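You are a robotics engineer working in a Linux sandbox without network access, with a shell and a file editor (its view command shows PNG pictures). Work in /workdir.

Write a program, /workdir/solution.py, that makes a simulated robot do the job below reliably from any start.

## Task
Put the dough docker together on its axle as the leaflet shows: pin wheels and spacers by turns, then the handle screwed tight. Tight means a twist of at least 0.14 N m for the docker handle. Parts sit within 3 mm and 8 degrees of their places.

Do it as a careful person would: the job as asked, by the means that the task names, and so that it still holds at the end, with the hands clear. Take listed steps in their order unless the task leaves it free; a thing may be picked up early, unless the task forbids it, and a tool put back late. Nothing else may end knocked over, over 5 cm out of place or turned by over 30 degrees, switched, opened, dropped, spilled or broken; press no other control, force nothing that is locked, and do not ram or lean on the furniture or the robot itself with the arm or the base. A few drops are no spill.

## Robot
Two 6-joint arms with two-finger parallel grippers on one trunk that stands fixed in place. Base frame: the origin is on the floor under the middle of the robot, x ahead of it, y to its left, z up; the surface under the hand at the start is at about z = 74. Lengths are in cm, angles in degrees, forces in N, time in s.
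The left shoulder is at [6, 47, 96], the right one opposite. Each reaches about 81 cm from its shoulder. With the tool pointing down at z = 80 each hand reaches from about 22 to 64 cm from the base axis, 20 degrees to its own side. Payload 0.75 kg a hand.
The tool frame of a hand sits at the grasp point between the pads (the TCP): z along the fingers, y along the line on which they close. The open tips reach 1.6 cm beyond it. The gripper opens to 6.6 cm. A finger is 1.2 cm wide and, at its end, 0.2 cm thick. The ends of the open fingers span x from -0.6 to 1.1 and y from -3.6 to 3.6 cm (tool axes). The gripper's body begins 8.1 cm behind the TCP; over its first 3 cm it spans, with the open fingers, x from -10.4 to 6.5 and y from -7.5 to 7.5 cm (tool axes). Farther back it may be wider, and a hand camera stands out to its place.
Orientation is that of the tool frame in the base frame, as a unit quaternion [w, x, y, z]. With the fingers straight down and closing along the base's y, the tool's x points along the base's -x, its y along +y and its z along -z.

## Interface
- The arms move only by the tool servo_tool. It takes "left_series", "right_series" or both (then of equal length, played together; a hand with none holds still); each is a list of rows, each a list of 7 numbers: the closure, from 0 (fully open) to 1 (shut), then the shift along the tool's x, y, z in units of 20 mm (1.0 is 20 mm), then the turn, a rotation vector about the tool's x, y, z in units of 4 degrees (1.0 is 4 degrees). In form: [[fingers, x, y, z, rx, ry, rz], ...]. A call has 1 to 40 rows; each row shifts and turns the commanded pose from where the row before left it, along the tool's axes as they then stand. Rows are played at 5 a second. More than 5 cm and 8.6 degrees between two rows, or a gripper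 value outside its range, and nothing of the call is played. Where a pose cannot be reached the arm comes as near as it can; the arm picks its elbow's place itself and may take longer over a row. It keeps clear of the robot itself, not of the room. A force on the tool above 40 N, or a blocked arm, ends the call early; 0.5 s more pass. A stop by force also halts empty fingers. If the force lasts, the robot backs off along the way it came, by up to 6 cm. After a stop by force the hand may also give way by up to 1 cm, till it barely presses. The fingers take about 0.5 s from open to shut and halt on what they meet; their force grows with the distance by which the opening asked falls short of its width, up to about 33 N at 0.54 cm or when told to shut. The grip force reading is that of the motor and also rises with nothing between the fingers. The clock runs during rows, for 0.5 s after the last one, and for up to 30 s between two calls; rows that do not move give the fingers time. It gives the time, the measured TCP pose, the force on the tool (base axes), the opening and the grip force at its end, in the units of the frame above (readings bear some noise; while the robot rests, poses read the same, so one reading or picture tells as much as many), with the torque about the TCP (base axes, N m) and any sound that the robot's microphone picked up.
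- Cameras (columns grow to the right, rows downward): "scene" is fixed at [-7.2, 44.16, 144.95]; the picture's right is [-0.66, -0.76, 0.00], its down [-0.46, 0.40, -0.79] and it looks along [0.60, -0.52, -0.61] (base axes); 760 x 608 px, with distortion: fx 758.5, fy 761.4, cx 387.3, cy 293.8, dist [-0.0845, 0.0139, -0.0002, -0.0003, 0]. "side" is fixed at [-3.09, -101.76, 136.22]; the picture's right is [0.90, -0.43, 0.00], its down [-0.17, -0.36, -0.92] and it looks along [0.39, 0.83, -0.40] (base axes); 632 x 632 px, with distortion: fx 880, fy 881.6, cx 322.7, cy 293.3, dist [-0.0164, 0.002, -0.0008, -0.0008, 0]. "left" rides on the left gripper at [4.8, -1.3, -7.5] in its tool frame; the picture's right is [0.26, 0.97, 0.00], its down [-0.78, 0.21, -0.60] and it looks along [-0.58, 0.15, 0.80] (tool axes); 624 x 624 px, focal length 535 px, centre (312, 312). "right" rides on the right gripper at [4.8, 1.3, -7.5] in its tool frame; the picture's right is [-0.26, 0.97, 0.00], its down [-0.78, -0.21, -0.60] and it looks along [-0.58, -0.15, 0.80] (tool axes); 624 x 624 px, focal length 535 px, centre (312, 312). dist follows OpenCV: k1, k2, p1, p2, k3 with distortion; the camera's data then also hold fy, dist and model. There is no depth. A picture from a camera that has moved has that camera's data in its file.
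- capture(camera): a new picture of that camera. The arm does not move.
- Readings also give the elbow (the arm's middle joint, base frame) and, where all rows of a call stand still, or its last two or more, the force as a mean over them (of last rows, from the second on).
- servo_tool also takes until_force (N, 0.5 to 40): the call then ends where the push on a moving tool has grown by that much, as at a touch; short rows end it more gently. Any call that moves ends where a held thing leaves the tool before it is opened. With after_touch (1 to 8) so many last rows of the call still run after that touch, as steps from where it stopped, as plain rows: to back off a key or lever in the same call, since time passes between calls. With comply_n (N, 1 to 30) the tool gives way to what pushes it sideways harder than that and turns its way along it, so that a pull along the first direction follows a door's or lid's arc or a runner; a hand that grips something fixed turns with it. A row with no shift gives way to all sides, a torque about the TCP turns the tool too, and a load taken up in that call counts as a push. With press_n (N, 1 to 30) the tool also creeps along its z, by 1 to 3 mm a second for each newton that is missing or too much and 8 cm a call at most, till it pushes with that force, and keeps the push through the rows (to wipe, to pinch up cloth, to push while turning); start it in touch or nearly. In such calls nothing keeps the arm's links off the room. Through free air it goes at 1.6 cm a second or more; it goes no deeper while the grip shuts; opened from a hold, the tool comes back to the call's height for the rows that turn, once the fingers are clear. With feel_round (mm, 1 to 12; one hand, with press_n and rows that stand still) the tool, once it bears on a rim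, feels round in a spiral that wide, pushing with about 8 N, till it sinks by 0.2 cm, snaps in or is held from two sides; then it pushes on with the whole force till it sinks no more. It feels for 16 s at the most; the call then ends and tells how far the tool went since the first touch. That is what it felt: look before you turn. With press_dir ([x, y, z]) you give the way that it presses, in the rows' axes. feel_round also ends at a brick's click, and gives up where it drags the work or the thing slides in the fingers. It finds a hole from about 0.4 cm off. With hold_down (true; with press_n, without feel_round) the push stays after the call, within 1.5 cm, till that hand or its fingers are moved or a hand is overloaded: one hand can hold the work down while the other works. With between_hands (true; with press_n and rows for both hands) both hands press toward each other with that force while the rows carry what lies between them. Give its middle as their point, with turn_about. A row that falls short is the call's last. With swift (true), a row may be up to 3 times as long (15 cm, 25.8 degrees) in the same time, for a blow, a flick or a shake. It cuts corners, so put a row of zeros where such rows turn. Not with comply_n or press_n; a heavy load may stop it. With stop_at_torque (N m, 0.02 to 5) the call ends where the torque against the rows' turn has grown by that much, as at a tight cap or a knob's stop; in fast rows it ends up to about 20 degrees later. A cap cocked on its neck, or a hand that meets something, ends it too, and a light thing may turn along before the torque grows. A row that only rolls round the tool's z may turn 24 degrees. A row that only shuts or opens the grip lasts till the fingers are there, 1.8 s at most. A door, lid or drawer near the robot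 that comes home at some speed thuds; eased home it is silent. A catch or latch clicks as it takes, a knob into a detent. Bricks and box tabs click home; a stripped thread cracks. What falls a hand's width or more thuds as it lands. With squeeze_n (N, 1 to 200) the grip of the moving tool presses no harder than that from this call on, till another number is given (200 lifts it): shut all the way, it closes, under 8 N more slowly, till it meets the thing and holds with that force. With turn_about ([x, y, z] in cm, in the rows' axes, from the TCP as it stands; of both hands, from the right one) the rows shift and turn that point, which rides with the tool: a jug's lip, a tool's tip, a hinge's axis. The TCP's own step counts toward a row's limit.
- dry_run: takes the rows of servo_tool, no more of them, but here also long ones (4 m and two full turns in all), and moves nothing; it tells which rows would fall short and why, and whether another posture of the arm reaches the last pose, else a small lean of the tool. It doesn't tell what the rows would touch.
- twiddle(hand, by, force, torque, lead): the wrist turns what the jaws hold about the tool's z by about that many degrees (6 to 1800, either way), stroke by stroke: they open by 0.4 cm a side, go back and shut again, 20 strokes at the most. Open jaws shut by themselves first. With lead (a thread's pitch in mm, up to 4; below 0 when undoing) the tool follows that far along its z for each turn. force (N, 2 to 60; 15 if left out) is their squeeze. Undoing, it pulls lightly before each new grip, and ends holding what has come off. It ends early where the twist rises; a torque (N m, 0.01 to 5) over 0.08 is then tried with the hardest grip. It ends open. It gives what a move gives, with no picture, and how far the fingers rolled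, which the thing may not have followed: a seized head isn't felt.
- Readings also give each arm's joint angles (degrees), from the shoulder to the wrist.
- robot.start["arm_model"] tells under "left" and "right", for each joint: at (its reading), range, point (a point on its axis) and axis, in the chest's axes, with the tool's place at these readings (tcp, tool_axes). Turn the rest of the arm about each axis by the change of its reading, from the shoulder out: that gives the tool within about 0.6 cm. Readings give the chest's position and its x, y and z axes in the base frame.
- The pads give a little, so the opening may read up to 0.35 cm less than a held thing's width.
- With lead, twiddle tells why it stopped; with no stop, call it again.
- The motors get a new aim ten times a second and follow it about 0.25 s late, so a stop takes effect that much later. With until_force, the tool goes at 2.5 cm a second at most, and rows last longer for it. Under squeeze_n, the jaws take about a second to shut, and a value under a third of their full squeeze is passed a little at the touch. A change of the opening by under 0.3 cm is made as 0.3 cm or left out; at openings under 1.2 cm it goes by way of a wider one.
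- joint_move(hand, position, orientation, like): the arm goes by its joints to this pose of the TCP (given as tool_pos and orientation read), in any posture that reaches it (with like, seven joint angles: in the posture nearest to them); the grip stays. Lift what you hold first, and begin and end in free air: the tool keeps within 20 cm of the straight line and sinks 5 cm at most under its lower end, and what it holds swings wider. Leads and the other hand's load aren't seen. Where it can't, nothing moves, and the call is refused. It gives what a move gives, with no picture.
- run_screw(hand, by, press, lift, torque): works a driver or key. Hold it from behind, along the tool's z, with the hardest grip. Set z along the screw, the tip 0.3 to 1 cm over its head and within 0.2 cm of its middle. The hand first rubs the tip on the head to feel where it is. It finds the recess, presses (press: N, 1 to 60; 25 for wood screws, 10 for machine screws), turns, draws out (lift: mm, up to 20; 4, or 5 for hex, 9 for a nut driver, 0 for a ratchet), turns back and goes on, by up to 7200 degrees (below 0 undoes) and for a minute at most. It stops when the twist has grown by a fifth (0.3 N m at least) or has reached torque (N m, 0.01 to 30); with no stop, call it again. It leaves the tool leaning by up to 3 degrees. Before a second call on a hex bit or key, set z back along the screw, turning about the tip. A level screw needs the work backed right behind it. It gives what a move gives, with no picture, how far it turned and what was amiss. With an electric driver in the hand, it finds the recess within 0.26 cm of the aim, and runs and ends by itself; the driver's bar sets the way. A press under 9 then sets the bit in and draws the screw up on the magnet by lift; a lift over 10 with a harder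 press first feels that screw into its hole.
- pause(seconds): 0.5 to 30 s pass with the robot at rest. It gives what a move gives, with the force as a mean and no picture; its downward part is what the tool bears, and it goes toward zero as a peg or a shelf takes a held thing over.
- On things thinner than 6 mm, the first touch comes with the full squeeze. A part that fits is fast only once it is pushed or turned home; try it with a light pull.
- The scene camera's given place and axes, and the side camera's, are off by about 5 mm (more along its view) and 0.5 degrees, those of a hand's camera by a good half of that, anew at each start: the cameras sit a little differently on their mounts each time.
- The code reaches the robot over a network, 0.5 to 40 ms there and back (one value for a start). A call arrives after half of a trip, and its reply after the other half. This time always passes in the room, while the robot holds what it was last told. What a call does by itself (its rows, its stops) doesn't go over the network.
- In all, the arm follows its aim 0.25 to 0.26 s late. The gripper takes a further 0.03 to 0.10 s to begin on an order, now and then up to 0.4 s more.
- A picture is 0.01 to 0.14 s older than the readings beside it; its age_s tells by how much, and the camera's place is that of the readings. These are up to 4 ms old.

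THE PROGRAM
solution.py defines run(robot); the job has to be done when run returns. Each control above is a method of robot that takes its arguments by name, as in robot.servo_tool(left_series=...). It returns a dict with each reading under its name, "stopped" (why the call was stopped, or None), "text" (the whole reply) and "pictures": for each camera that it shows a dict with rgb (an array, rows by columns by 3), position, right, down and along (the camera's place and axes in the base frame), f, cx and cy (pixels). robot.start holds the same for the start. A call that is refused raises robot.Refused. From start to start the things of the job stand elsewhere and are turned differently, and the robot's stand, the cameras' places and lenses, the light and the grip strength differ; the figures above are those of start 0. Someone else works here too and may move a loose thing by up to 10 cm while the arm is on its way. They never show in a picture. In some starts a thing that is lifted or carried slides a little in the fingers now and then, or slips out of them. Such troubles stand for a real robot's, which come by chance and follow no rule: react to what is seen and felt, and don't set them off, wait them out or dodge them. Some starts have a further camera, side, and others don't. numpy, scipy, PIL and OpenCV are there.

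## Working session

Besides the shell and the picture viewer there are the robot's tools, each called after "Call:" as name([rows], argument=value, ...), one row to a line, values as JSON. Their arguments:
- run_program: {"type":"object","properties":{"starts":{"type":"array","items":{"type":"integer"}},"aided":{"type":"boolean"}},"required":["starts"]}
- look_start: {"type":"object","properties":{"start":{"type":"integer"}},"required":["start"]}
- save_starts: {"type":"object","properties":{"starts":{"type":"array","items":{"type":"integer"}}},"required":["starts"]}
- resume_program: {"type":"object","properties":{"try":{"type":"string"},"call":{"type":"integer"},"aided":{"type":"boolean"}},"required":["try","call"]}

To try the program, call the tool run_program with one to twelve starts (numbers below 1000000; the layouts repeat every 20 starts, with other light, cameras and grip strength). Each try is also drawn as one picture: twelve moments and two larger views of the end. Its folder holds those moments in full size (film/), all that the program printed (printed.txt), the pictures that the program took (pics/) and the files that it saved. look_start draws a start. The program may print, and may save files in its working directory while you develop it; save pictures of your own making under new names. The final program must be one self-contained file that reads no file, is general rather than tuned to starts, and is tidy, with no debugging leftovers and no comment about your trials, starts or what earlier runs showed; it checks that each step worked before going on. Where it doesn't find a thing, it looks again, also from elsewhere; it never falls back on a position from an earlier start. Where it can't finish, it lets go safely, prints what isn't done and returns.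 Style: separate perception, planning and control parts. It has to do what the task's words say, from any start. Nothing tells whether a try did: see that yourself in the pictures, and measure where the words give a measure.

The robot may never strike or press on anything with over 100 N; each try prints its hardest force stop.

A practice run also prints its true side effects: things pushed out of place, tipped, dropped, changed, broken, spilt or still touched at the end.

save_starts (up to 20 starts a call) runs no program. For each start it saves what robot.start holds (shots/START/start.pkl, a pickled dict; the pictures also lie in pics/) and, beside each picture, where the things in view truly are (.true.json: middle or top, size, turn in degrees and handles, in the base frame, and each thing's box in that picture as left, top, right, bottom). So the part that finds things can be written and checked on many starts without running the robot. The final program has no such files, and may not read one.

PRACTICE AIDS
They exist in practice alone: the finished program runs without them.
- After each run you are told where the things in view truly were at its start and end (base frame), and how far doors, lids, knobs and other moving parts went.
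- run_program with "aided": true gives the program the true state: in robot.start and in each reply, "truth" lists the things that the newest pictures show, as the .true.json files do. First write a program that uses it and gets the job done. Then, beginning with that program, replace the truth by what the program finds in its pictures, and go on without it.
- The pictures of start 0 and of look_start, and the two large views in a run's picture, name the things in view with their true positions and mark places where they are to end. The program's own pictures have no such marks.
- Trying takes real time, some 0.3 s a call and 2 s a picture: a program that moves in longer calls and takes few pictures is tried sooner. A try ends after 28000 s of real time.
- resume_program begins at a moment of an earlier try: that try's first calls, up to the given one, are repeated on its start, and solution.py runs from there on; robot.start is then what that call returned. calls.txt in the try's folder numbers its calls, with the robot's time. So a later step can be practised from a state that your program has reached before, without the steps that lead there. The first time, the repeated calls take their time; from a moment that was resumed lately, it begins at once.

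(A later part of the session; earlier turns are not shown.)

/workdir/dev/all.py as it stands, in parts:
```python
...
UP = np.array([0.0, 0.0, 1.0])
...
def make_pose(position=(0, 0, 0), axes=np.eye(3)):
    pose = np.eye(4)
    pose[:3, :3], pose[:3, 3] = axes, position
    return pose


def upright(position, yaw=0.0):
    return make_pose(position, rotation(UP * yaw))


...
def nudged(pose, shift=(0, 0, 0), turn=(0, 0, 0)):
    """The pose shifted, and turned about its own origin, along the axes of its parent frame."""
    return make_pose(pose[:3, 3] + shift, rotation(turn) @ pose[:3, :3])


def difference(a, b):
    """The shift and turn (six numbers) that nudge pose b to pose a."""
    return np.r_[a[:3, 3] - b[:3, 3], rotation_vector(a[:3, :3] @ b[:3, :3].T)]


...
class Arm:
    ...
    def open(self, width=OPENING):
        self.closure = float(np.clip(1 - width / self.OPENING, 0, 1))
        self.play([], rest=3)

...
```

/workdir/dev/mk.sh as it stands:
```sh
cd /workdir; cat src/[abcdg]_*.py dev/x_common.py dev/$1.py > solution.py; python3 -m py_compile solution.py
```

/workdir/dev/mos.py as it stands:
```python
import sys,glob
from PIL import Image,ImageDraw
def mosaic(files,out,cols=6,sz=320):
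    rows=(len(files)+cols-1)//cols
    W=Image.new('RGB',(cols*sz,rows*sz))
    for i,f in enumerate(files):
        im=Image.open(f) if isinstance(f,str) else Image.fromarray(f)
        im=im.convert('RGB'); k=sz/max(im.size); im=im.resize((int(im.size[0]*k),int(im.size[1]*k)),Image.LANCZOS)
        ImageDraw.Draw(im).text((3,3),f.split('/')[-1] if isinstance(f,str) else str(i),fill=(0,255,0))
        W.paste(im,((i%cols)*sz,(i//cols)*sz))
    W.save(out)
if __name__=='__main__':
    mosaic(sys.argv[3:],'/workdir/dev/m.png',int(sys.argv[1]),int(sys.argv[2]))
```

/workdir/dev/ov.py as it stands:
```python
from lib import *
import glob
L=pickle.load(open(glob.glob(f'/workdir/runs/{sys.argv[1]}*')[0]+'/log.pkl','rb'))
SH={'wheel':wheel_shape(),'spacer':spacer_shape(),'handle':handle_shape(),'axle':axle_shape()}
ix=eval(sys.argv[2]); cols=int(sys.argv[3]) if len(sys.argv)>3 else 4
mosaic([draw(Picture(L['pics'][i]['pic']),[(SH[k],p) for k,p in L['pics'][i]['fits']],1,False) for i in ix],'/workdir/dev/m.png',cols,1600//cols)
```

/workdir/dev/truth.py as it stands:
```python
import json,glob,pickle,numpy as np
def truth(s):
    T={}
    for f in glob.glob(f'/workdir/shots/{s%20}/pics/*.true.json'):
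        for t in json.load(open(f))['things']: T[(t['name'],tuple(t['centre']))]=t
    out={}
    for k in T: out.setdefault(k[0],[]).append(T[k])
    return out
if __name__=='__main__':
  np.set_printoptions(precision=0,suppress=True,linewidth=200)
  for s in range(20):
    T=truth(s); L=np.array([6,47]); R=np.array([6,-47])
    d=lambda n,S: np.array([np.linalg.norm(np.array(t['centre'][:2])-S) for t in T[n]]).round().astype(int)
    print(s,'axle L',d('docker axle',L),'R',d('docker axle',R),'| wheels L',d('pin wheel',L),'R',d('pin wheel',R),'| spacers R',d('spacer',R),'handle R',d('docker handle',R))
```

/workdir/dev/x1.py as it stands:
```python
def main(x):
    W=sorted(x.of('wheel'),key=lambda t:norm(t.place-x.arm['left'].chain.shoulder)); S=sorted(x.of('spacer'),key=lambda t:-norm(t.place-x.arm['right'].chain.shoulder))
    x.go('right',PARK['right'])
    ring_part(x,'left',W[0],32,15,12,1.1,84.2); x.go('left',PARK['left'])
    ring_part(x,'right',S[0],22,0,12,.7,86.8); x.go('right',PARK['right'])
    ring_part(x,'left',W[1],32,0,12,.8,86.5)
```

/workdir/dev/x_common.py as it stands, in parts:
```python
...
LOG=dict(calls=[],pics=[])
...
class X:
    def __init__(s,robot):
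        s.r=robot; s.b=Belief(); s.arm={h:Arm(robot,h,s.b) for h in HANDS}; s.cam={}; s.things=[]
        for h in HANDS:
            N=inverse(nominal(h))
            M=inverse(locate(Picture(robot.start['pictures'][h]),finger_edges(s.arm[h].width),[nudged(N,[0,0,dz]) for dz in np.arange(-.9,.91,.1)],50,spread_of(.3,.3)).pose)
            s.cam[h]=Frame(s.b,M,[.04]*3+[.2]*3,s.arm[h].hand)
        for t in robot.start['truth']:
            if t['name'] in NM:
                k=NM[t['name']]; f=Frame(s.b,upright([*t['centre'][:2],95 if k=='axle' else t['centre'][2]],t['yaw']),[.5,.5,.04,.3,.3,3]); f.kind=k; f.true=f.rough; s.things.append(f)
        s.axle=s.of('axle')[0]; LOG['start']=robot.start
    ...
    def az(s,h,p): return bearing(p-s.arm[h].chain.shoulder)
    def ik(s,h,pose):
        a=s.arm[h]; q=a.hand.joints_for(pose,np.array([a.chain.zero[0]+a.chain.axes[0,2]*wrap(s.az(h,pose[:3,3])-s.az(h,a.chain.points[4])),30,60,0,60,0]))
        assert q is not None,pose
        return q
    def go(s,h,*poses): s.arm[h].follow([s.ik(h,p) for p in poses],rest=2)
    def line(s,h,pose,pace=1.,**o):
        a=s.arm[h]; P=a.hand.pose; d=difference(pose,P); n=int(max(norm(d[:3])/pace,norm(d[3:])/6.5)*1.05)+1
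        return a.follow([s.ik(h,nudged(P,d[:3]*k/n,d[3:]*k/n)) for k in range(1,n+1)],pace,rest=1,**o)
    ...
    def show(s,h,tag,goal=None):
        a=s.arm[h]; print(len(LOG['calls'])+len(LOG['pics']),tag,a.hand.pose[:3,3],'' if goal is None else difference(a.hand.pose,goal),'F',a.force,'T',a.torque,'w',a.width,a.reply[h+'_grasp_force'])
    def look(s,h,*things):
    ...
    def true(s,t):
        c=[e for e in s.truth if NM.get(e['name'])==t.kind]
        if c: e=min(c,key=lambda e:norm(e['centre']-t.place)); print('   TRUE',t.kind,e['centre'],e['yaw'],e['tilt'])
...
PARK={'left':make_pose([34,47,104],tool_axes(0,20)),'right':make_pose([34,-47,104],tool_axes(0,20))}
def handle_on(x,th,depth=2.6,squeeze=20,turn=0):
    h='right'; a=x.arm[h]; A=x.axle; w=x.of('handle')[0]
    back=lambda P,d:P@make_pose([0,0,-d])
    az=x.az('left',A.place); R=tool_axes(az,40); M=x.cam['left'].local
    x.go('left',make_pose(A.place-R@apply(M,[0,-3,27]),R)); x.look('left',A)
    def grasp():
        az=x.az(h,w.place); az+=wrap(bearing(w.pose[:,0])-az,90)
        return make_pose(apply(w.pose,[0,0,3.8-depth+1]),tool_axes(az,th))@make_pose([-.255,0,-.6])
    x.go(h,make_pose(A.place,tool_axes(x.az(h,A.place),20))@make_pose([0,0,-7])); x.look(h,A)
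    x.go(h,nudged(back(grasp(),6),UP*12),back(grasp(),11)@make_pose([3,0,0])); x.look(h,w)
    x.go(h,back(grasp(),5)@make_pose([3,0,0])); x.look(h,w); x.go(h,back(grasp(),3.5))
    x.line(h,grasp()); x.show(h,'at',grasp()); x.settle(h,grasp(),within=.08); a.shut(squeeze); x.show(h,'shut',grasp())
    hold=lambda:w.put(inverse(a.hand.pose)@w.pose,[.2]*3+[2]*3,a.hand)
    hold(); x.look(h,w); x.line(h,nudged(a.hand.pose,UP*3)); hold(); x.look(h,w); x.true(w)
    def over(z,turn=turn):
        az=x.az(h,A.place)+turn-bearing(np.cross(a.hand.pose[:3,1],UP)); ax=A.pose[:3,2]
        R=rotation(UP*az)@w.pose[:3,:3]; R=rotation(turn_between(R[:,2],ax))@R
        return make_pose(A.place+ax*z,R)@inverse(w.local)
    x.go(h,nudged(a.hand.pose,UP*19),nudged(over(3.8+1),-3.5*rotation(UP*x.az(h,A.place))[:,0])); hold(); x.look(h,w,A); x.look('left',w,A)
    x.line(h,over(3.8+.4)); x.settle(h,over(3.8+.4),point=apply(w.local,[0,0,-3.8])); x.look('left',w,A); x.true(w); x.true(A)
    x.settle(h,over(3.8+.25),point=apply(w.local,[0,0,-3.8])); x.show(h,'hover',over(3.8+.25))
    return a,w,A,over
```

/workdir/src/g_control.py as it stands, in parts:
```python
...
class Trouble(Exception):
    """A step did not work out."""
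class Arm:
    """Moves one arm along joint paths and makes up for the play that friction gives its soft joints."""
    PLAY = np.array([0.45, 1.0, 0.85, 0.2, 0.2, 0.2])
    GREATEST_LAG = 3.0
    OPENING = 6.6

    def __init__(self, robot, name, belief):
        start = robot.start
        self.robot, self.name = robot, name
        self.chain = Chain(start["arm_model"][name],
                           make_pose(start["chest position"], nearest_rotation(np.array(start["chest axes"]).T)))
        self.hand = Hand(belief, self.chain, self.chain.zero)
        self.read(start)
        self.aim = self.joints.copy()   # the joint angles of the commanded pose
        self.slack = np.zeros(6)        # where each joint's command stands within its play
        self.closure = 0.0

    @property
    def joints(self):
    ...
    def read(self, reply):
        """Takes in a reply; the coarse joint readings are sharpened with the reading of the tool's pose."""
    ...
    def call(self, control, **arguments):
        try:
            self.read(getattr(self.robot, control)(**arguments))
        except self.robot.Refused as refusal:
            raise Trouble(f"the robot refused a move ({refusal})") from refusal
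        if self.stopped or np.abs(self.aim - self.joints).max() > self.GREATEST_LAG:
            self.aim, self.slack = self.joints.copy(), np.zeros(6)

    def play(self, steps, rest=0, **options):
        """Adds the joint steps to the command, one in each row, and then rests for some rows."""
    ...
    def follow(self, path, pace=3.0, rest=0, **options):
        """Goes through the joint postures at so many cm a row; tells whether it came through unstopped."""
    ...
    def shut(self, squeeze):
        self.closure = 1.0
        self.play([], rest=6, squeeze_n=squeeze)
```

View /workdir/dev/m.png

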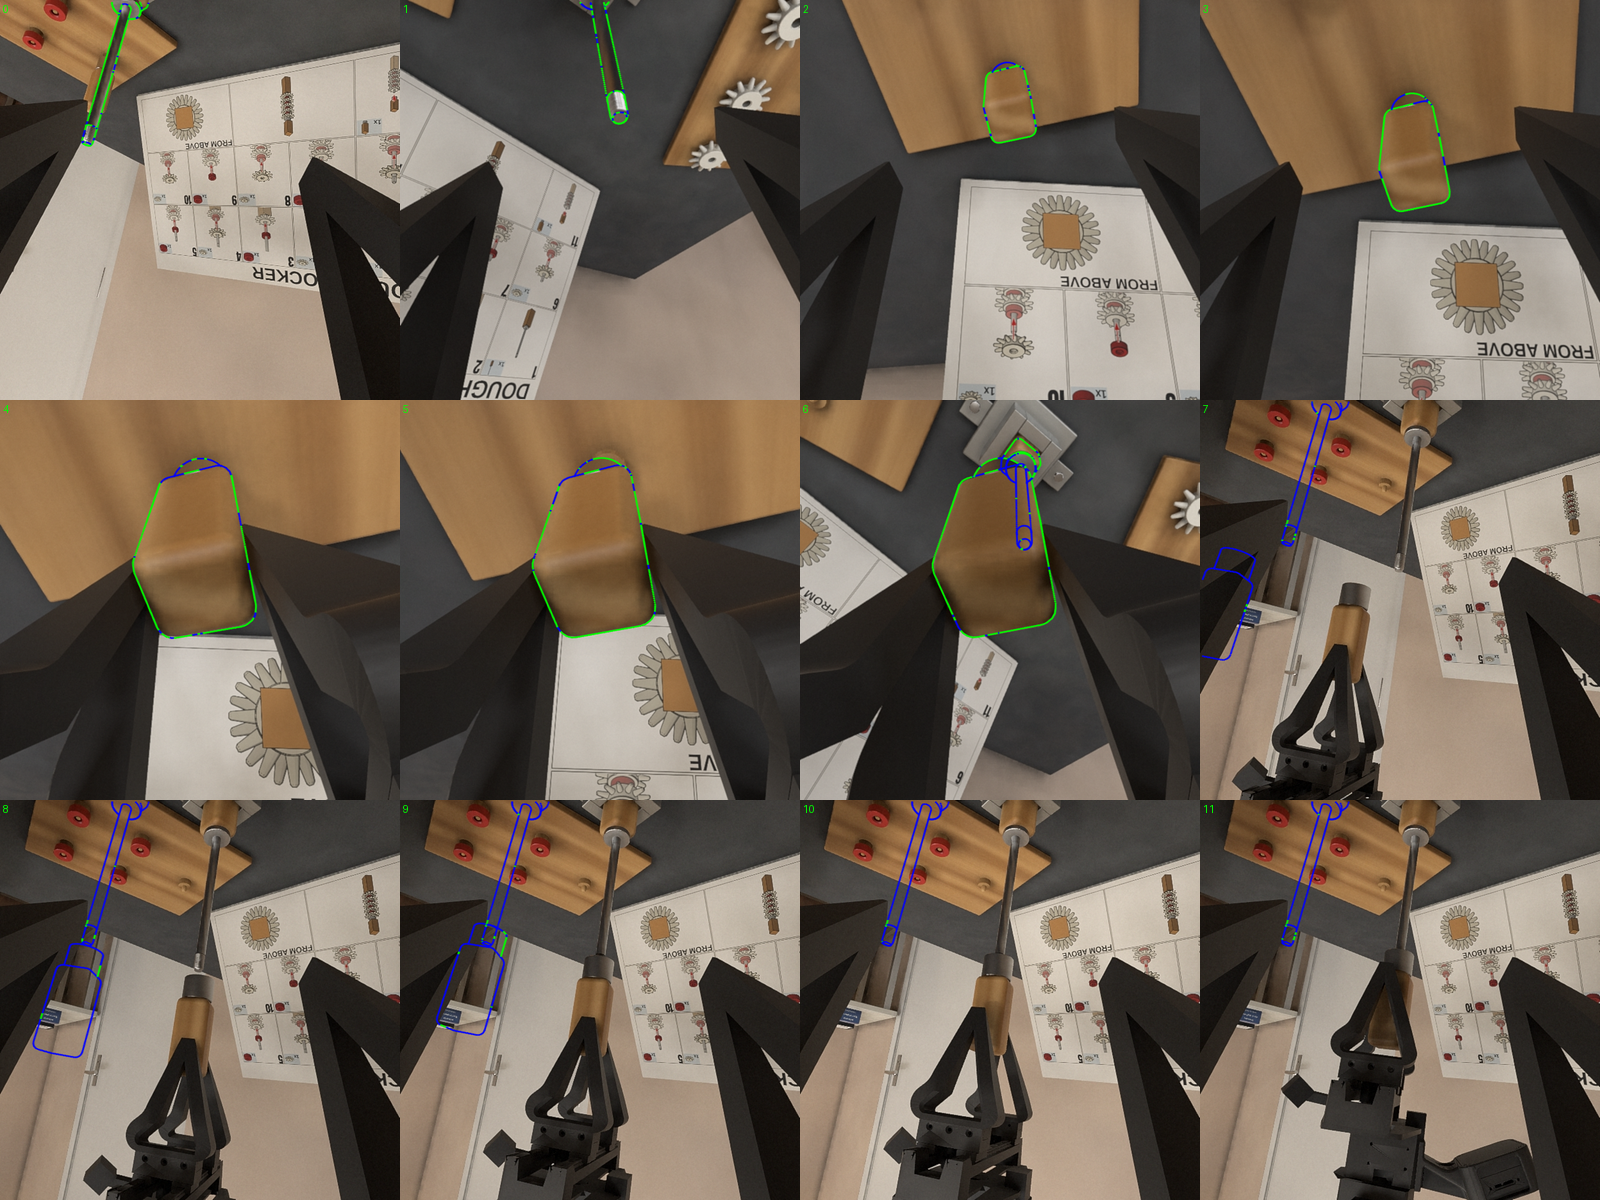

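```bash
cd /workdir && python3 - <<'E'
import sys; sys.path.insert(0,'/workdir/dev')
from lib import *
L=pickle.load(open('/workdir/runs/007_start2/log.pkl','rb'))
print(L['start']['left_joint angles'])
for c in L['calls'][:4]: print(c['h'],c['r']['time'],len(c['a'][c['h']+'_series']),c['aim'],c['r']['left_joint angles'],c['r']['right_joint angles'])
print(L['calls'][0]['r']['text'][:500])
for c in L['calls'][12:26]: print(c['aim'],c['q'],c['aim']-c['q'])
L=pickle.load(open('/workdir/runs/006_start3/log.pkl','rb'))
t=0
for c in L['calls'][:45]: print(c['h'][0],len(c['a'][c['h']+'_series']),'%.1f'%(c['r']['time']-t),c['q'],c['aim']-c['q']); t=c['r']['time']
E
```

```text
[39.4, 3.1, 0.0, 82.6, 0.0, 95.5, 39.2]
left 4.2 13 [ 66.78   0.34 106.5   -4.45  33.18   6.34] [59.9, 0.3, 0.0, 106.7, -5.2, 33.9, 11.1] [63.5, 31.8, 0.0, 41.0, 0.3, 109.3, 61.5]
right 7.3 10 [50.84  3.74 96.05  0.   60.08 -0.16] [67.3, 0.2, 0.0, 106.7, -5.8, 33.6, 7.8] [51.1, 4.2, 0.0, 96.2, 0.0, 59.8, 0.3]
right 10.8 12 [ 30.28  10.11 100.32  -0.77  67.16  22.25] [67.3, 0.2, 0.0, 106.7, -5.8, 33.6, 7.7] [29.8, 10.7, 0.0, 100.4, 0.0, 67.0, 21.7]
right 12.8 5 [ 30.97  15.68 106.69  -1.85  55.97  25.07] [67.3, 0.2, 0.0, 106.8, -5.8, 33.6, 7.7] [30.7, 14.9, 0.0, 106.8, -0.9, 56.0, 24.0]
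time: 4.2
left_tool_pos: [30.68, 6.47, 101.79]
left_orientation: [0.294, 0.412, 0.846, -0.165]
left_force: [13.3, 14.8, -0.1]
left_mean force: [12.78, 14.25, 0.68]
left_ft_torque: [-2.36, 1.81, 0.23]
left_width: 6.6
left_grasp_force: 0.1
left_joint angles: [59.9, 0.3, 0.0, 106.7, -5.2, 33.9, 11.1]
left_elbow: [9.1, 41.7, 125.99]
right_tool_pos: [27.67, -3.33, 107.26]
right_orientation: [-0.01, -0.019, 1.0, -0.016]
right_force: [-9.4, -14.1, 1.0]
right_mean force: [-9.43, -13.46, 0.86]
right_ft_t
[53.09 15.57 75.02 -3.15 86.83  1.15] [52.72 15.   75.92 -2.68 86.61  1.28] [ 0.36  0.57 -0.9  -0.47  0.22 -0.12]
[52.41 23.7  64.52 -2.11 89.89  0.25] [52.57 23.   65.59 -1.91 89.48  0.29] [-0.17  0.7  -1.07 -0.2   0.4  -0.04]
[52.37 23.85 64.32 -2.11 89.89  0.25] [52.57 23.32 65.02 -1.91 89.71  0.19] [-0.2   0.54 -0.7  -0.2   0.18  0.06]
[52.28 23.85 65.14 -2.11 89.89  0.25] [52.5  23.32 65.04 -1.91 89.82  0.2 ] [-0.22  0.53  0.1  -0.2   0.06  0.05]
[52.68 23.9  65.14 -2.11 89.89  0.25] [52.51 23.37 65.22 -1.89 89.81  0.21] [ 0.16  0.53 -0.08 -0.22  0.07  0.04]
[52.68 23.9  64.42 -2.11 89.89  0.25] [52.49 23.42 65.24 -1.81 89.73  0.2 ] [ 0.18  0.48 -0.82 -0.3   0.16  0.05]
[52.68 22.99 64.26 -2.11 89.89  0.25] [52.52 23.4  64.91 -1.79 89.91  0.21] [ 0.16 -0.41 -0.66 -0.32 -0.03  0.04]
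[52.34 23.72 64.26 -2.11 89.89  0.25] [52.51 23.38 64.9  -1.8  89.61  0.21] [-0.17  0.34 -0.64 -0.31  0.28  0.04]
[52.25 23.05 65.06 -2.11 89.89  0.25] [52.41 23.41 65.4  -1.78 89.59  0.1 ] [-0.16 -0.36 -0.34 -0.33  0.3   0.15]
[52.53 22.8  64.59 -2.11 89.89  0.25] [52.4  23.37 65.4  -1.8  89.81  0.11] [ 0.13 -0.57 -0.81 -0.31  0.08  0.14]
[52.67 22.8  64.18 -2.11 89.89  0.25] [52.4  23.36 64.77 -1.81 90.08  0.1 ] [ 0.27 -0.57 -0.59 -0.3  -0.2   0.15]
[52.82 23.39 64.18 -2.11 89.89  0.25] [52.47 23.38 64.71 -1.88 89.83  0.22] [ 0.34  0.01 -0.53 -0.23  0.05  0.03]
[52.87 22.13 66.04 -2.11 89.02  0.25] [52.5  22.97 66.   -1.8  89.02  0.21] [ 0.37 -0.84  0.04 -0.31  0.01  0.04]
[52.49 22.98 65.23 -2.11 89.02  0.25] [52.48 22.85 65.69 -1.81 89.32  0.2 ] [ 0.    0.13 -0.46 -0.3  -0.3   0.05]
r 21 5.8 [ -1.11 -28.23 123.58   1.59  64.7   -1.1 ] [ 0.89 -0.05 -0.54 -1.58  0.41  0.95]
l 19 4.3 [ 43.1   -8.31 145.78  42.6   17.4  -61.1 ] [-0.22  0.21  0.82  1.57 -0.28 -1.51]
l 5 2.2 [  45.77   10.37  141.92  107.3     9.77 -121.1 ] [ 0.26 -0.04 -0.09 -1.4   0.28  1.28]
l 6 2.4 [  47.57   20.01  137.2   131.81   12.09 -144.7 ] [ 0.02  0.49 -0.12 -0.76  0.95  0.4 ]
l 2 0.9 [  47.37   20.47  137.19  131.81   12.69 -145.49] [-0.29  0.51 -0.24 -0.13  0.36  0.32]
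l 2 0.9 [  47.32   20.49  137.    131.79   12.41 -145.41] [-0.37  0.58 -0.13 -0.1   0.63  0.25]
l 2 1.0 [  47.11   20.56  137.08  132.     12.82 -145.3 ] [-0.16  0.51  0.56 -0.31  0.22  0.14]
l 2 0.9 [  47.1    20.57  137.2   130.49   12.71 -144.11] [ 0.29  0.5   0.56  1.2   0.34 -1.05]
l 2 0.9 [  47.18   20.67  137.21  131.92   12.69 -144.98] [ 0.44  0.4   0.55  1.72  0.36 -1.64]
l 2 0.9 [  47.23   20.67  137.21  132.2    12.72 -145.7 ] [ 0.46 -0.51 -0.04  1.44  0.33 -0.92]
l 2 0.9 [  47.57   20.59  137.14  135.38   12.57 -148.22] [ 0.12 -0.6   0.03 -1.74  0.48  1.6 ]
l 2 1.0 [  47.54   20.45  137.27  132.51   12.73 -145.78] [-0.39 -0.5   0.37 -1.97  0.32  1.97]
l 2 0.9 [  47.08   20.46  137.28  131.41   12.9  -144.89] [-0.26  0.24 -0.05 -0.87  0.14  1.07]
l 6 2.5 [  47.08   20.45  137.27  131.99   12.71 -145.12] [-0.26  0.24 -0.04 -1.45  0.34  1.31]
l 5 2.1 [  47.1    14.    137.5   101.59    9.69 -114.7 ] [-0.28 -0.57 -0.22  0.54  0.3  -0.18]
l 21 5.2 [56.31 29.91 61.    1.31 58.7   0.81] [ 0.22  0.12 -0.31  0.3  -0.62  0.56]
l 4 2.2 [56.18 35.37 58.45  1.5  54.17  2.01] [-0.36  0.01 -0.37  0.46 -0.51  0.16]
l 3 1.7 [56.11 35.77 60.78  1.3  51.49  2.  ] [-0.34 -0.02  0.53  0.21 -0.4   0.14]
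l 2 0.9 [56.11 35.78 61.07  0.81 51.49  2.19] [-0.35 -1.08  0.39  0.71 -0.4  -0.06]
l 2 0.9 [56.17 35.71 60.69  0.99 51.58  2.3 ] [ 0.17 -1.14 -0.05  0.52 -0.49 -0.16]
l 2 1.0 [56.19 35.74 60.9   1.21 51.6   2.21] [ 0.18 -0.34  0.44  0.31 -0.51 -0.08]
l 2 0.9 [56.17 35.76 60.77  1.   51.7   2.21] [-0.21 -0.36  0.07  0.51 -0.61 -0.07]
l 8 2.3 [56.12 35.99 63.57  1.5  48.4   2.  ] [-0.2  -0.04  0.48  0.44 -0.26 -0.28]
l 12 5.4 [56.02 42.57 71.57  0.9  33.89  1.89] [-0.06  0.24  0.21  0.35  0.02  0.19]
l 3 1.8 [56.   42.77 71.59  0.81 34.2   2.21] [-0.04  0.04  0.19  0.44 -0.29 -0.13]
l 7 2.0 [56.04 34.57 78.55  1.02 35.69  2.2 ] [-0.04 -1.33  0.21  0.23  0.01 -0.1 ]
l 7 2.4 [56.1  25.38 69.18  0.71 54.41  2.4 ] [-0.09 -1.66  0.    0.85 -0.46 -0.67]
l 23 5.1 [ -0.68 -28.9  123.39   3.42  64.41   0.6 ] [ 0.33 -0.19 -0.12 -1.08  0.47  0.63]
r 17 4.0 [ 35.82   2.54 125.58  -0.82  29.7    0.28] [ 0.59  0.55  0.18 -0.87  0.31  0.85]
r 5 2.4 [ 35.37  15.8  124.31   2.    17.6    0.31] [-0.53  0.58 -0.79 -1.28  0.31  1.16]
r 6 2.0 [ 34.02  24.7  120.61   3.4   12.01  -0.8 ] [-0.28  0.39 -0.25 -2.11  0.02  1.91]
r 2 1.2 [ 34.25  24.72 120.91   2.81  11.81   0.02] [ 0.19 -0.79  0.71 -2.55  0.23  2.24]
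r 2 0.9 [ 34.29  24.54 121.05   3.8   11.89  -0.9 ] [ 0.14 -0.87  0.78 -3.54  0.15  3.16]
r 2 0.9 [ 34.27  24.48 121.23   2.28  11.83   0.29] [ 0.02  0.06 -0.18  0.19  0.06 -0.04]
r 2 0.9 [ 34.28  24.46 121.22   1.78  11.91   0.78] [ 0.01  0.52 -0.64  0.69 -0.02 -0.53]
r 2 0.9 [ 34.53  24.46 121.2    0.9   11.9    1.7 ] [ 0.05  0.59 -0.82  1.57 -0.01 -1.45]
r 2 1.0 [ 34.51  24.43 121.19   2.69  11.71   0.1 ] [-0.55  0.74 -1.    1.6   0.19 -1.55]
r 2 0.9 [ 34.31  24.44 121.15   2.3   11.89   0.4 ] [-0.67  0.81 -0.96  2.    0.01 -1.85]
r 6 3.9 [ 34.11  24.45 121.06   2.62  11.98   0.11] [-0.47  0.8  -0.87  1.68 -0.09 -1.56]
r 5 1.9 [ 34.01  19.29 121.01   2.21  17.01   0.71] [-0.36  0.19 -1.13  1.81  0.06 -1.89]
r 16 4.2 [50.3  18.68 73.78  3.82 65.51 -0.91] [-0.47  1.07 -1.18  0.79 -0.03 -0.88]
r 4 2.1 [49.23 21.8  76.92  2.62 59.21 -0.49] [-0.72  1.23 -0.58  0.59 -0.05  0.09]
r 3 1.9 [49.31 22.63 78.92  2.69 56.7   0.19] [-0.19  1.23 -0.65  0.83 -0.09  0.01]
r 2 0.9 [49.33 22.88 78.49  2.8  56.9   0.21] [-0.1   0.98 -1.16  0.72 -0.29 -0.01]
r 2 0.9 [49.39 22.91 78.52  2.9  56.82  0.21] [-0.05 -0.21 -0.32  0.62 -0.22 -0.01]
```

```bash
cd /workdir
python3 - <<'E'
s=open('/workdir/src/g_control.py').read()
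s=s.replace('''            self.read(getattr(self.robot, control)(**arguments))
        except self.robot.Refused as refusal:
            raise Trouble(f"the robot refused a move ({refusal})") from refusal
''','''            reply = getattr(self.robot, control)(**arguments)
        except self.robot.Refused as refusal:
            raise Trouble(f"the robot refused a move ({refusal})") from refusal
        self.read(reply)
        self.other.read(reply)
''')
s=s.replace("self.closure = 0.0\n","self.closure = 0.0\n        self.other = None\n",1)
s=s.replace("[0.45, 1.0, 0.85, 0.2, 0.2, 0.2]","[0.45, 1.0, 0.6, 0.15, 0.15, 0.15]")
open('/workdir/src/g_control.py','w').write(s)
s=open('/workdir/dev/x_common.py').read()
s=s.replace("s.cam={}; s.things=[]","s.cam={}; s.things=[]; s.arm['left'].other=s.arm['right']; s.arm['right'].other=s.arm['left']")
s=s.replace("    az=x.az('left',A.place); R","    x.go('right',PARK['right'])\n    az=x.az('left',A.place); R")
s=s.replace("make_pose([3,0,0])","make_pose([3-th/12,0,0])")
open('/workdir/dev/x_common.py','w').write(s)
E
cat > dev/x3.py <<'E'
def main(x):
    a,w,A,over=handle_on(x,35,squeeze=25); h='right'
    x.line(h,over(2.7),.3,until_force=10); x.show(h,'in',over(3.8))
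    x.look('left',w); x.true(w)
    P0=over(2.9)
    def arc(t0,t1,dz,n): return [x.ik(h,nudged(upright(A.place,t)@make_pose(-A.place)@P0,UP*dz)) for t in np.linspace(t0,t1,n+1)[1:]]
    now=lambda:difference(a.hand.pose,P0)[5]
    def sh(tag):
        t=now(); print(len(LOG['calls'])+len(LOG['pics']),tag,'%.1f'%t,difference(a.hand.pose,upright(A.place,t)@make_pose(-A.place)@P0)[:5],'F',a.force,'T',a.torque,a.width)
    for i in range(20):
        ok=a.follow(arc(now(),-45,-.3-i*.03,14),rest=0,stop_at_torque=.15); sh('turned')
        if i%4==0: x.look('left'); x.true(w)
        if not ok: break
        a.open(5.5); a.follow(arc(now(),45,-i*.03,14),rest=1); 
        if i<2: sh('back')
        a.shut(25)
    x.look('left'); x.true(w); x.true(A); a.shut(200)
    for i in range(8):
        q=arc(now(),now()-2,-.7,2); a.play([q[1]-q[0]]*2,rest=1); sh('more')
        if abs(a.torque[2])>.6: break
    x.look('left'); x.true(w); x.true(A)
    for i in range(14):
        q=arc(now(),now()+2,-.7,2); a.play([q[1]-q[0]]*3,rest=1); sh('undo')
    x.look('left'); x.true(w); x.true(A)
    a.open()
E
sh dev/mk.sh x3
```

```text
(no output)
```

Call:
run_program(starts=[0], aided=true)

```text
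start 0: the program ran to its end; ended at 260 s after 128 calls; force stops 0; side effects: none; picture: runs/008_start0/film.png
truly, at the start (base frame, cm): pin wheel middle [38.5, 14.0, 76.7], turned -96.0 degrees; spacer middle [48.1, -23.4, 76.5], turned -10.0 degrees; pin wheel middle [47.3, 13.2, 76.7], turned -85.0 degrees; spacer middle [46.6, -31.3, 76.5], turned -10.0 degrees; pin wheel middle [56.1, 12.3, 76.7], turned -74.0 degrees; spacer middle [55.4, -24.8, 76.5], turned -10.0 degrees; pin wheel middle [43.8, 22.8, 76.7], turned -63.0 degrees; spacer middle [54.0, -32.6, 76.5], turned -10.0 degrees; pin wheel middle [52.6, 21.9, 76.7], turned -52.0 degrees; docker handle middle [63.1, -30.2, 79.8], turned -100.0 degrees; docker axle middle [50.5, -5.5, 84.9], turned -90.0 degrees; peg board middle [47.8, 17.8, 75.4], turned -96.0 degrees
truly, at the end (base frame, cm): pin wheel middle [38.5, 14.0, 76.7], turned -96.0 degrees; spacer middle [48.0, -23.4, 76.5], turned -10.0 degrees; pin wheel middle [47.3, 13.2, 76.7], turned -85.0 degrees; spacer middle [46.6, -31.3, 76.5], turned -10.0 degrees; pin wheel middle [56.1, 12.3, 76.7], turned -74.0 degrees; spacer middle [55.4, -24.8, 76.5], turned -10.0 degrees; pin wheel middle [43.8, 22.8, 76.7], turned -63.0 degrees; spacer middle [53.9, -32.7, 76.5], turned -10.0 degrees; pin wheel middle [52.6, 21.9, 76.7], turned -52.0 degrees; docker handle middle [50.5, -5.5, 97.4], turned -12.0 degrees; docker axle middle [50.5, -5.5, 84.9], turned -89.0 degrees; peg board middle [47.8, 17.8, 75.4], turned -96.0 degrees; peg board middle [55.1, -28.8, 75.4], turned -100.0 degrees; docker leaflet middle [82.9, -0.9, 87.3], turned -84.0 degrees
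 T [ 0.13 -0.07  0.06] 2.52
82 turned -44.9 [-0.05  0.09 -0.27  0.34 -0.76] F [-2.  -4.6 -0.6] T [ 0.28 -0.05  0.03] 2.52
86 turned -44.7 [-0.03  0.1  -0.49  0.35 -0.29] F [-3.3 -4.1 -0.9] T [ 0.18 -0.06  0.04] 2.52
90 turned -44.7 [-0.17  0.05 -0.33  0.08 -0.46] F [-3.4 -3.6 -0.6] T [0.15 0.13 0.09] 2.52
   TRUE handle [50.3, -5.3, 97.5] -91.0 1
95 turned -44.6 [-0.18  0.14 -0.53  0.14 -0.15] F [-2.7 -4.1 -1.8] T [ 0.28 -0.05  0.09] 2.52
99 turned -44.9 [-0.09  0.06 -0.49  0.18 -0.22] F [-2.1 -4.9 -1.5] T [ 0.26 -0.08  0.07] 2.52
103 turned -45.1 [-0.1   0.07 -0.65  0.29 -0.46] F [-3.1 -4.7 -2. ] T [ 0.21 -0.08  0.07] 2.52
   !! 107 ['stopped in row 9 (right hand): the torque grew by the amount asked; the commanded pose is now the measured one']
107 turned -5.8 [ 0.18 -0.02 -0.34  0.41 -0.59] F [0.5 1.  1.3] T [-0.2  -0.03 -0.03] 2.52
   TRUE handle [50.6, -5.4, 97.4] -50.0 0
   TRUE handle [50.6, -5.4, 97.4] -50.0 0
   TRUE axle [50.5, -5.5, 84.9] -92.0 0
111 more -6.7 [ 0.09  0.03 -0.35  0.23 -0.79] F [ 1.4 -0.1  1.6] T [0.19 0.1  0.63] 2.52
   TRUE handle [50.5, -5.4, 97.4] -51.0 0
   TRUE axle [50.5, -5.5, 84.9] -93.0 0
113 undo -4.8 [ 0.14 -0.02 -0.36  0.34 -0.42] F [ 0.9 -0.3  0.7] T [-0.01 -0.11 -0.04] 2.52
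114 undo -1.7 [ 0.16  0.03 -0.36  0.43 -0.43] F [1.3 1.8 1.9] T [-0.15 -0.04 -0.06] 2.52
115 undo 0.8 [ 0.17 -0.01 -0.38  0.47 -0.2 ] F [-0.4 -1.1  2.3] T [ 0.13 -0.05 -0.26] 2.48
116 undo 3.9 [ 0.16 -0.07 -0.38  0.5  -0.07] F [0.3 1.2 1.2] T [-0.09  0.11 -0.2 ] 2.48
117 undo 6.7 [ 0.17 -0.09 -0.39  0.7  -0.18] F [0.8 0.5 1.6] T [-0.08  0.07 -0.26] 2.48
118 undo 9.8 [ 0.07 -0.16 -0.37  0.51 -0.17] F [-1.8 -0.3 -1.5] T [-0.13  0.12 -0.28] 2.48
119 undo 13.1 [-0.   -0.22 -0.38  0.62 -0.3 ] F [-3.5 -2.1 -2.2] T [ 0.05 -0.03 -0.23] 2.48
120 undo 16.1 [-0.02 -0.23 -0.38  0.44 -0.26] F [-2.8 -2.  -2.4] T [ 0.    0.06 -0.18] 2.48
121 undo 18.9 [-0.05 -0.24 -0.4   0.47 -0.27] F [-3.8 -3.6 -1.4] T [-0.14  0.16 -0.14] 2.48
122 undo 21.9 [-0.06 -0.18 -0.4   0.42 -0.39] F [-4.2 -3.3 -0.5] T [-0.14  0.21 -0.13] 2.48
123 undo 25.2 [-0.09 -0.22 -0.42  0.49 -0.37] F [-4.6 -4.  -0.8] T [-0.12 -0.01 -0.07] 2.48
124 undo 28.0 [-0.1  -0.22 -0.4   0.44 -0.32] F [-2.9 -3.4 -2.2] T [ 0.06  0.04 -0.08] 2.48
125 undo 31.5 [-0.1  -0.19 -0.41  0.36 -0.37] F [-4.3 -3.3 -3.2] T [-0.03 -0.05 -0.1 ] 2.48
126 undo 34.5 [-0.08 -0.21 -0.41  0.35 -0.29] F [-5.5 -3.  -2.6] T [-0.09  0.   -0.06] 2.48
   TRUE handle [50.3, -5.6, 97.4] -11.0 1
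   TRUE axle [50.4, -5.5, 84.9] -88.0 1
```

```bash
cd /workdir && head -48 runs/008_start0/printed.txt | cut -c1-150; python3 dev/ov.py 008 "[0,2,3,4,5,6,7,8,9,10,11,14]"
```

```text
   3 see axle 0.65 0.93 [ 0.43 -0.15 -0.16  0.28  1.73 -2.05] sur 1 [50.54 -5.4  95.  ] lean 0.0 yaw -90.0
   5 see axle 0.73 0.63 [ 0.83  0.58  0.44 -3.63 -1.76  0.83] sur 5 [50.21 -5.45 95.  ] lean 0.1 yaw -90.0
   7 see handle 0.97 0.63 [-0.05  0.27 -0.57 -0.8  -1.29  2.32] sur 5 [ 62.73 -30.36  79.8 ] lean 0.1 yaw -100.5
   9 see handle 0.88 0.79 [-0.04  0.09 -0.21 -0.26 -0.47  0.32] sur 2 [ 62.6  -30.39  79.81] lean 0.1 yaw -101.2
11 at [ 62.45 -30.23  82.51] [-0.02  0.14 -0.14  0.04  0.11 -0.34] F [-4.2 -2.1  0.8] T [ 0.04  0.02 -0.07] w 6.59 0.1
   settle 3 0.06
15 shut [ 62.25 -30.43  82.63] [-0.21 -0.07 -0.01 -0.17  0.41 -0.29] F [ 1.6 -0.6 -0.3] T [-0.01 -0.08  0.06] w 2.52 23.0
   16 see handle 0.72 0.80 [-0.12  0.02 -0.18 -0.31 -0.27  0.83] sur 1 [ 62.43 -30.44  79.86] lean 0.8 yaw -101.8
   18 see handle 0.88 0.80 [-0.    0.    0.   -0.3   0.28 -0.19] sur 0 [ 62.27 -30.41  82.47] lean 0.9 yaw -101.9
   TRUE handle [62.8, -30.3, 82.4] -101.0 1
   20 see handle 0.81 0.80 [-0.   -0.    0.    0.01 -0.32  0.16] sur 0 [ 48.03  -8.2  100.4 ] lean 1.2 yaw -47.8
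   20 see axle 0.00 0.00 [-0.01  0.32 -0.68 -0.36 -2.81  0.99] sur 0 [50.13 -5.45 94.99] lean 0.1 yaw -89.4
   21 see handle 0.77 1.00 [-0.02  0.46  0.72  0.52  2.2  -1.38] sur 12 [ 48.24  -8.37 100.7 ] lean 1.5 yaw -46.7
   21 see axle 0.71 0.96 [ 0.16 -0.    0.01  0.47 -3.75  0.48] sur 15 [50.22 -5.38 94.98] lean 0.3 yaw -89.4
   settle 10 0.07
   33 see handle 0.71 1.00 [ 0.06  0.05  0.37  0.51 -1.14  0.28] sur 7 [50.28 -5.36 99.17] lean 0.8 yaw -47.3
   33 see axle 0.69 0.97 [ 0.07 -0.04 -0.09 -0.09 -2.96  0.47] sur 5 [50.3  -5.42 94.98] lean 0.3 yaw -89.6
   TRUE handle [50.4, -5.3, 99.1] -46.0 1
   TRUE axle [50.5, -5.5, 84.9] -90.0 0
   settle 3 0.04
36 hover [ 50.12  -5.53 101.78] [-0.02  0.   -0.02  0.22 -0.06 -0.02] F [-1.4 -1.1 -1.4] T [-0.02  0.03 -0.03] w 2.52 22.4
37 in [ 50.35  -5.53 101.28] [ 0.21 -0.   -0.27  0.2  -0.63 -0.02] F [1.1 0.3 0.8] T [-0.02  0.03 -0.01] w 2.52 22.6
   38 see handle 0.71 1.00 [ 0.03 -0.01  0.01  0.29  0.06  0.13] sur 1 [50.5  -5.41 98.51] lean 0.9 yaw -46.9
   TRUE handle [50.6, -5.3, 98.5] -46.0 1
39 turned -44.8 [ 0.04  0.03  0.01  0.32 -0.45] F [-1.5 -2.   0.3] T [-0.18  0.12  0.09] 2.52
   TRUE handle [50.4, -5.4, 97.9] -91.0 0
42 back 44.3 [ 0.05 -0.13 -0.24  0.25  0.22] F [-5.1 -3.2 -1. ] T [ 0.   -0.02 -0.05] 5.51
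44 turned -44.3 [-0.06  0.08 -0.1   0.3  -0.39] F [-1.8 -4.1 -1.6] T [ 0.19 -0.11  0.07] 2.52
46 back 44.7 [ 0.07 -0.15 -0.25 -0.22  0.19] F [-5.1 -2.7 -1.2] T [ 0.01 -0.04 -0.06] 5.51
48 turned -44.6 [-0.05  0.06 -0.21  0.52 -0.46] F [-2.8 -4.  -0.8] T [ 0.16 -0.13  0.03] 2.52
52 turned -45.0 [ 0.01 -0.01 -0.32  0.24  0.04] F [-2.4 -5.4 -2.4] T [0.1  0.04 0.04] 2.52
56 turned -44.8 [ 0.06  0.04 -0.04  0.22 -0.4 ] F [-3.1 -5.1 -1.8] T [ 0.2  -0.06  0.06] 2.52
   TRUE handle [50.4, -5.4, 97.7] -91.0 0
61 turned -44.5 [-0.03  0.08 -0.49  0.51 -0.33] F [-2.3 -4.2 -0.4] T [ 0.16 -0.11  0.07] 2.52
65 turned -44.7 [-0.24  0.12 -0.12  0.11 -0.4 ] F [-2.2 -4.5 -0.7] T [ 0.27 -0.07  0.03] 2.52
69 turned -44.8 [ 0.01  0.13 -0.3   0.41 -0.2 ] F [-3.1 -5.2 -0.9] T [ 0.21 -0.14  0.07] 2.52
73 turned -44.9 [-0.04  0.1  -0.33  0.32 -0.29] F [-2.7 -4.2 -0.7] T [ 0.27 -0.08  0.06] 2.52
   TRUE handle [50.4, -5.3, 97.6] -91.0 1
78 turned -44.5 [-0.03  0.13 -0.44  0.57 -0.36] F [-2.4 -5.3 -0.5] T [ 0.13 -0.07  0.06] 2.52
82 turned -44.9 [-0.05  0.09 -0.27  0.34 -0.76] F [-2.  -4.6 -0.6] T [ 0.28 -0.05  0.03] 2.52
86 turned -44.7 [-0.03  0.1  -0.49  0.35 -0.29] F [-3.3 -4.1 -0.9] T [ 0.18 -0.06  0.04] 2.52
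90 turned -44.7 [-0.17  0.05 -0.33  0.08 -0.46] F [-3.4 -3.6 -0.6] T [0.15 0.13 0.09] 2.52
   TRUE handle [50.3, -5.3, 97.5] -91.0 1
95 turned -44.6 [-0.18  0.14 -0.53  0.14 -0.15] F [-2.7 -4.1 -1.8] T [ 0.28 -0.05  0.09] 2.52
99 turned -44.9 [-0.09  0.06 -0.49  0.18 -0.22] F [-2.1 -4.9 -1.5] T [ 0.26 -0.08  0.07] 2.52
103 turned -45.1 [-0.1   0.07 -0.65  0.29 -0.46] F [-3.1 -4.7 -2. ] T [ 0.21 -0.08  0.07] 2.52
   !! 107 ['stopped in row 9 (right hand): the torque grew by the amount asked; the commanded pose is now the measured one']
107 turned -5.8 [ 0.18 -0.02 -0.34  0.41 -0.59] F [0.5 1.  1.3] T [-0.2  -0.03 -0.03] 2.52
```

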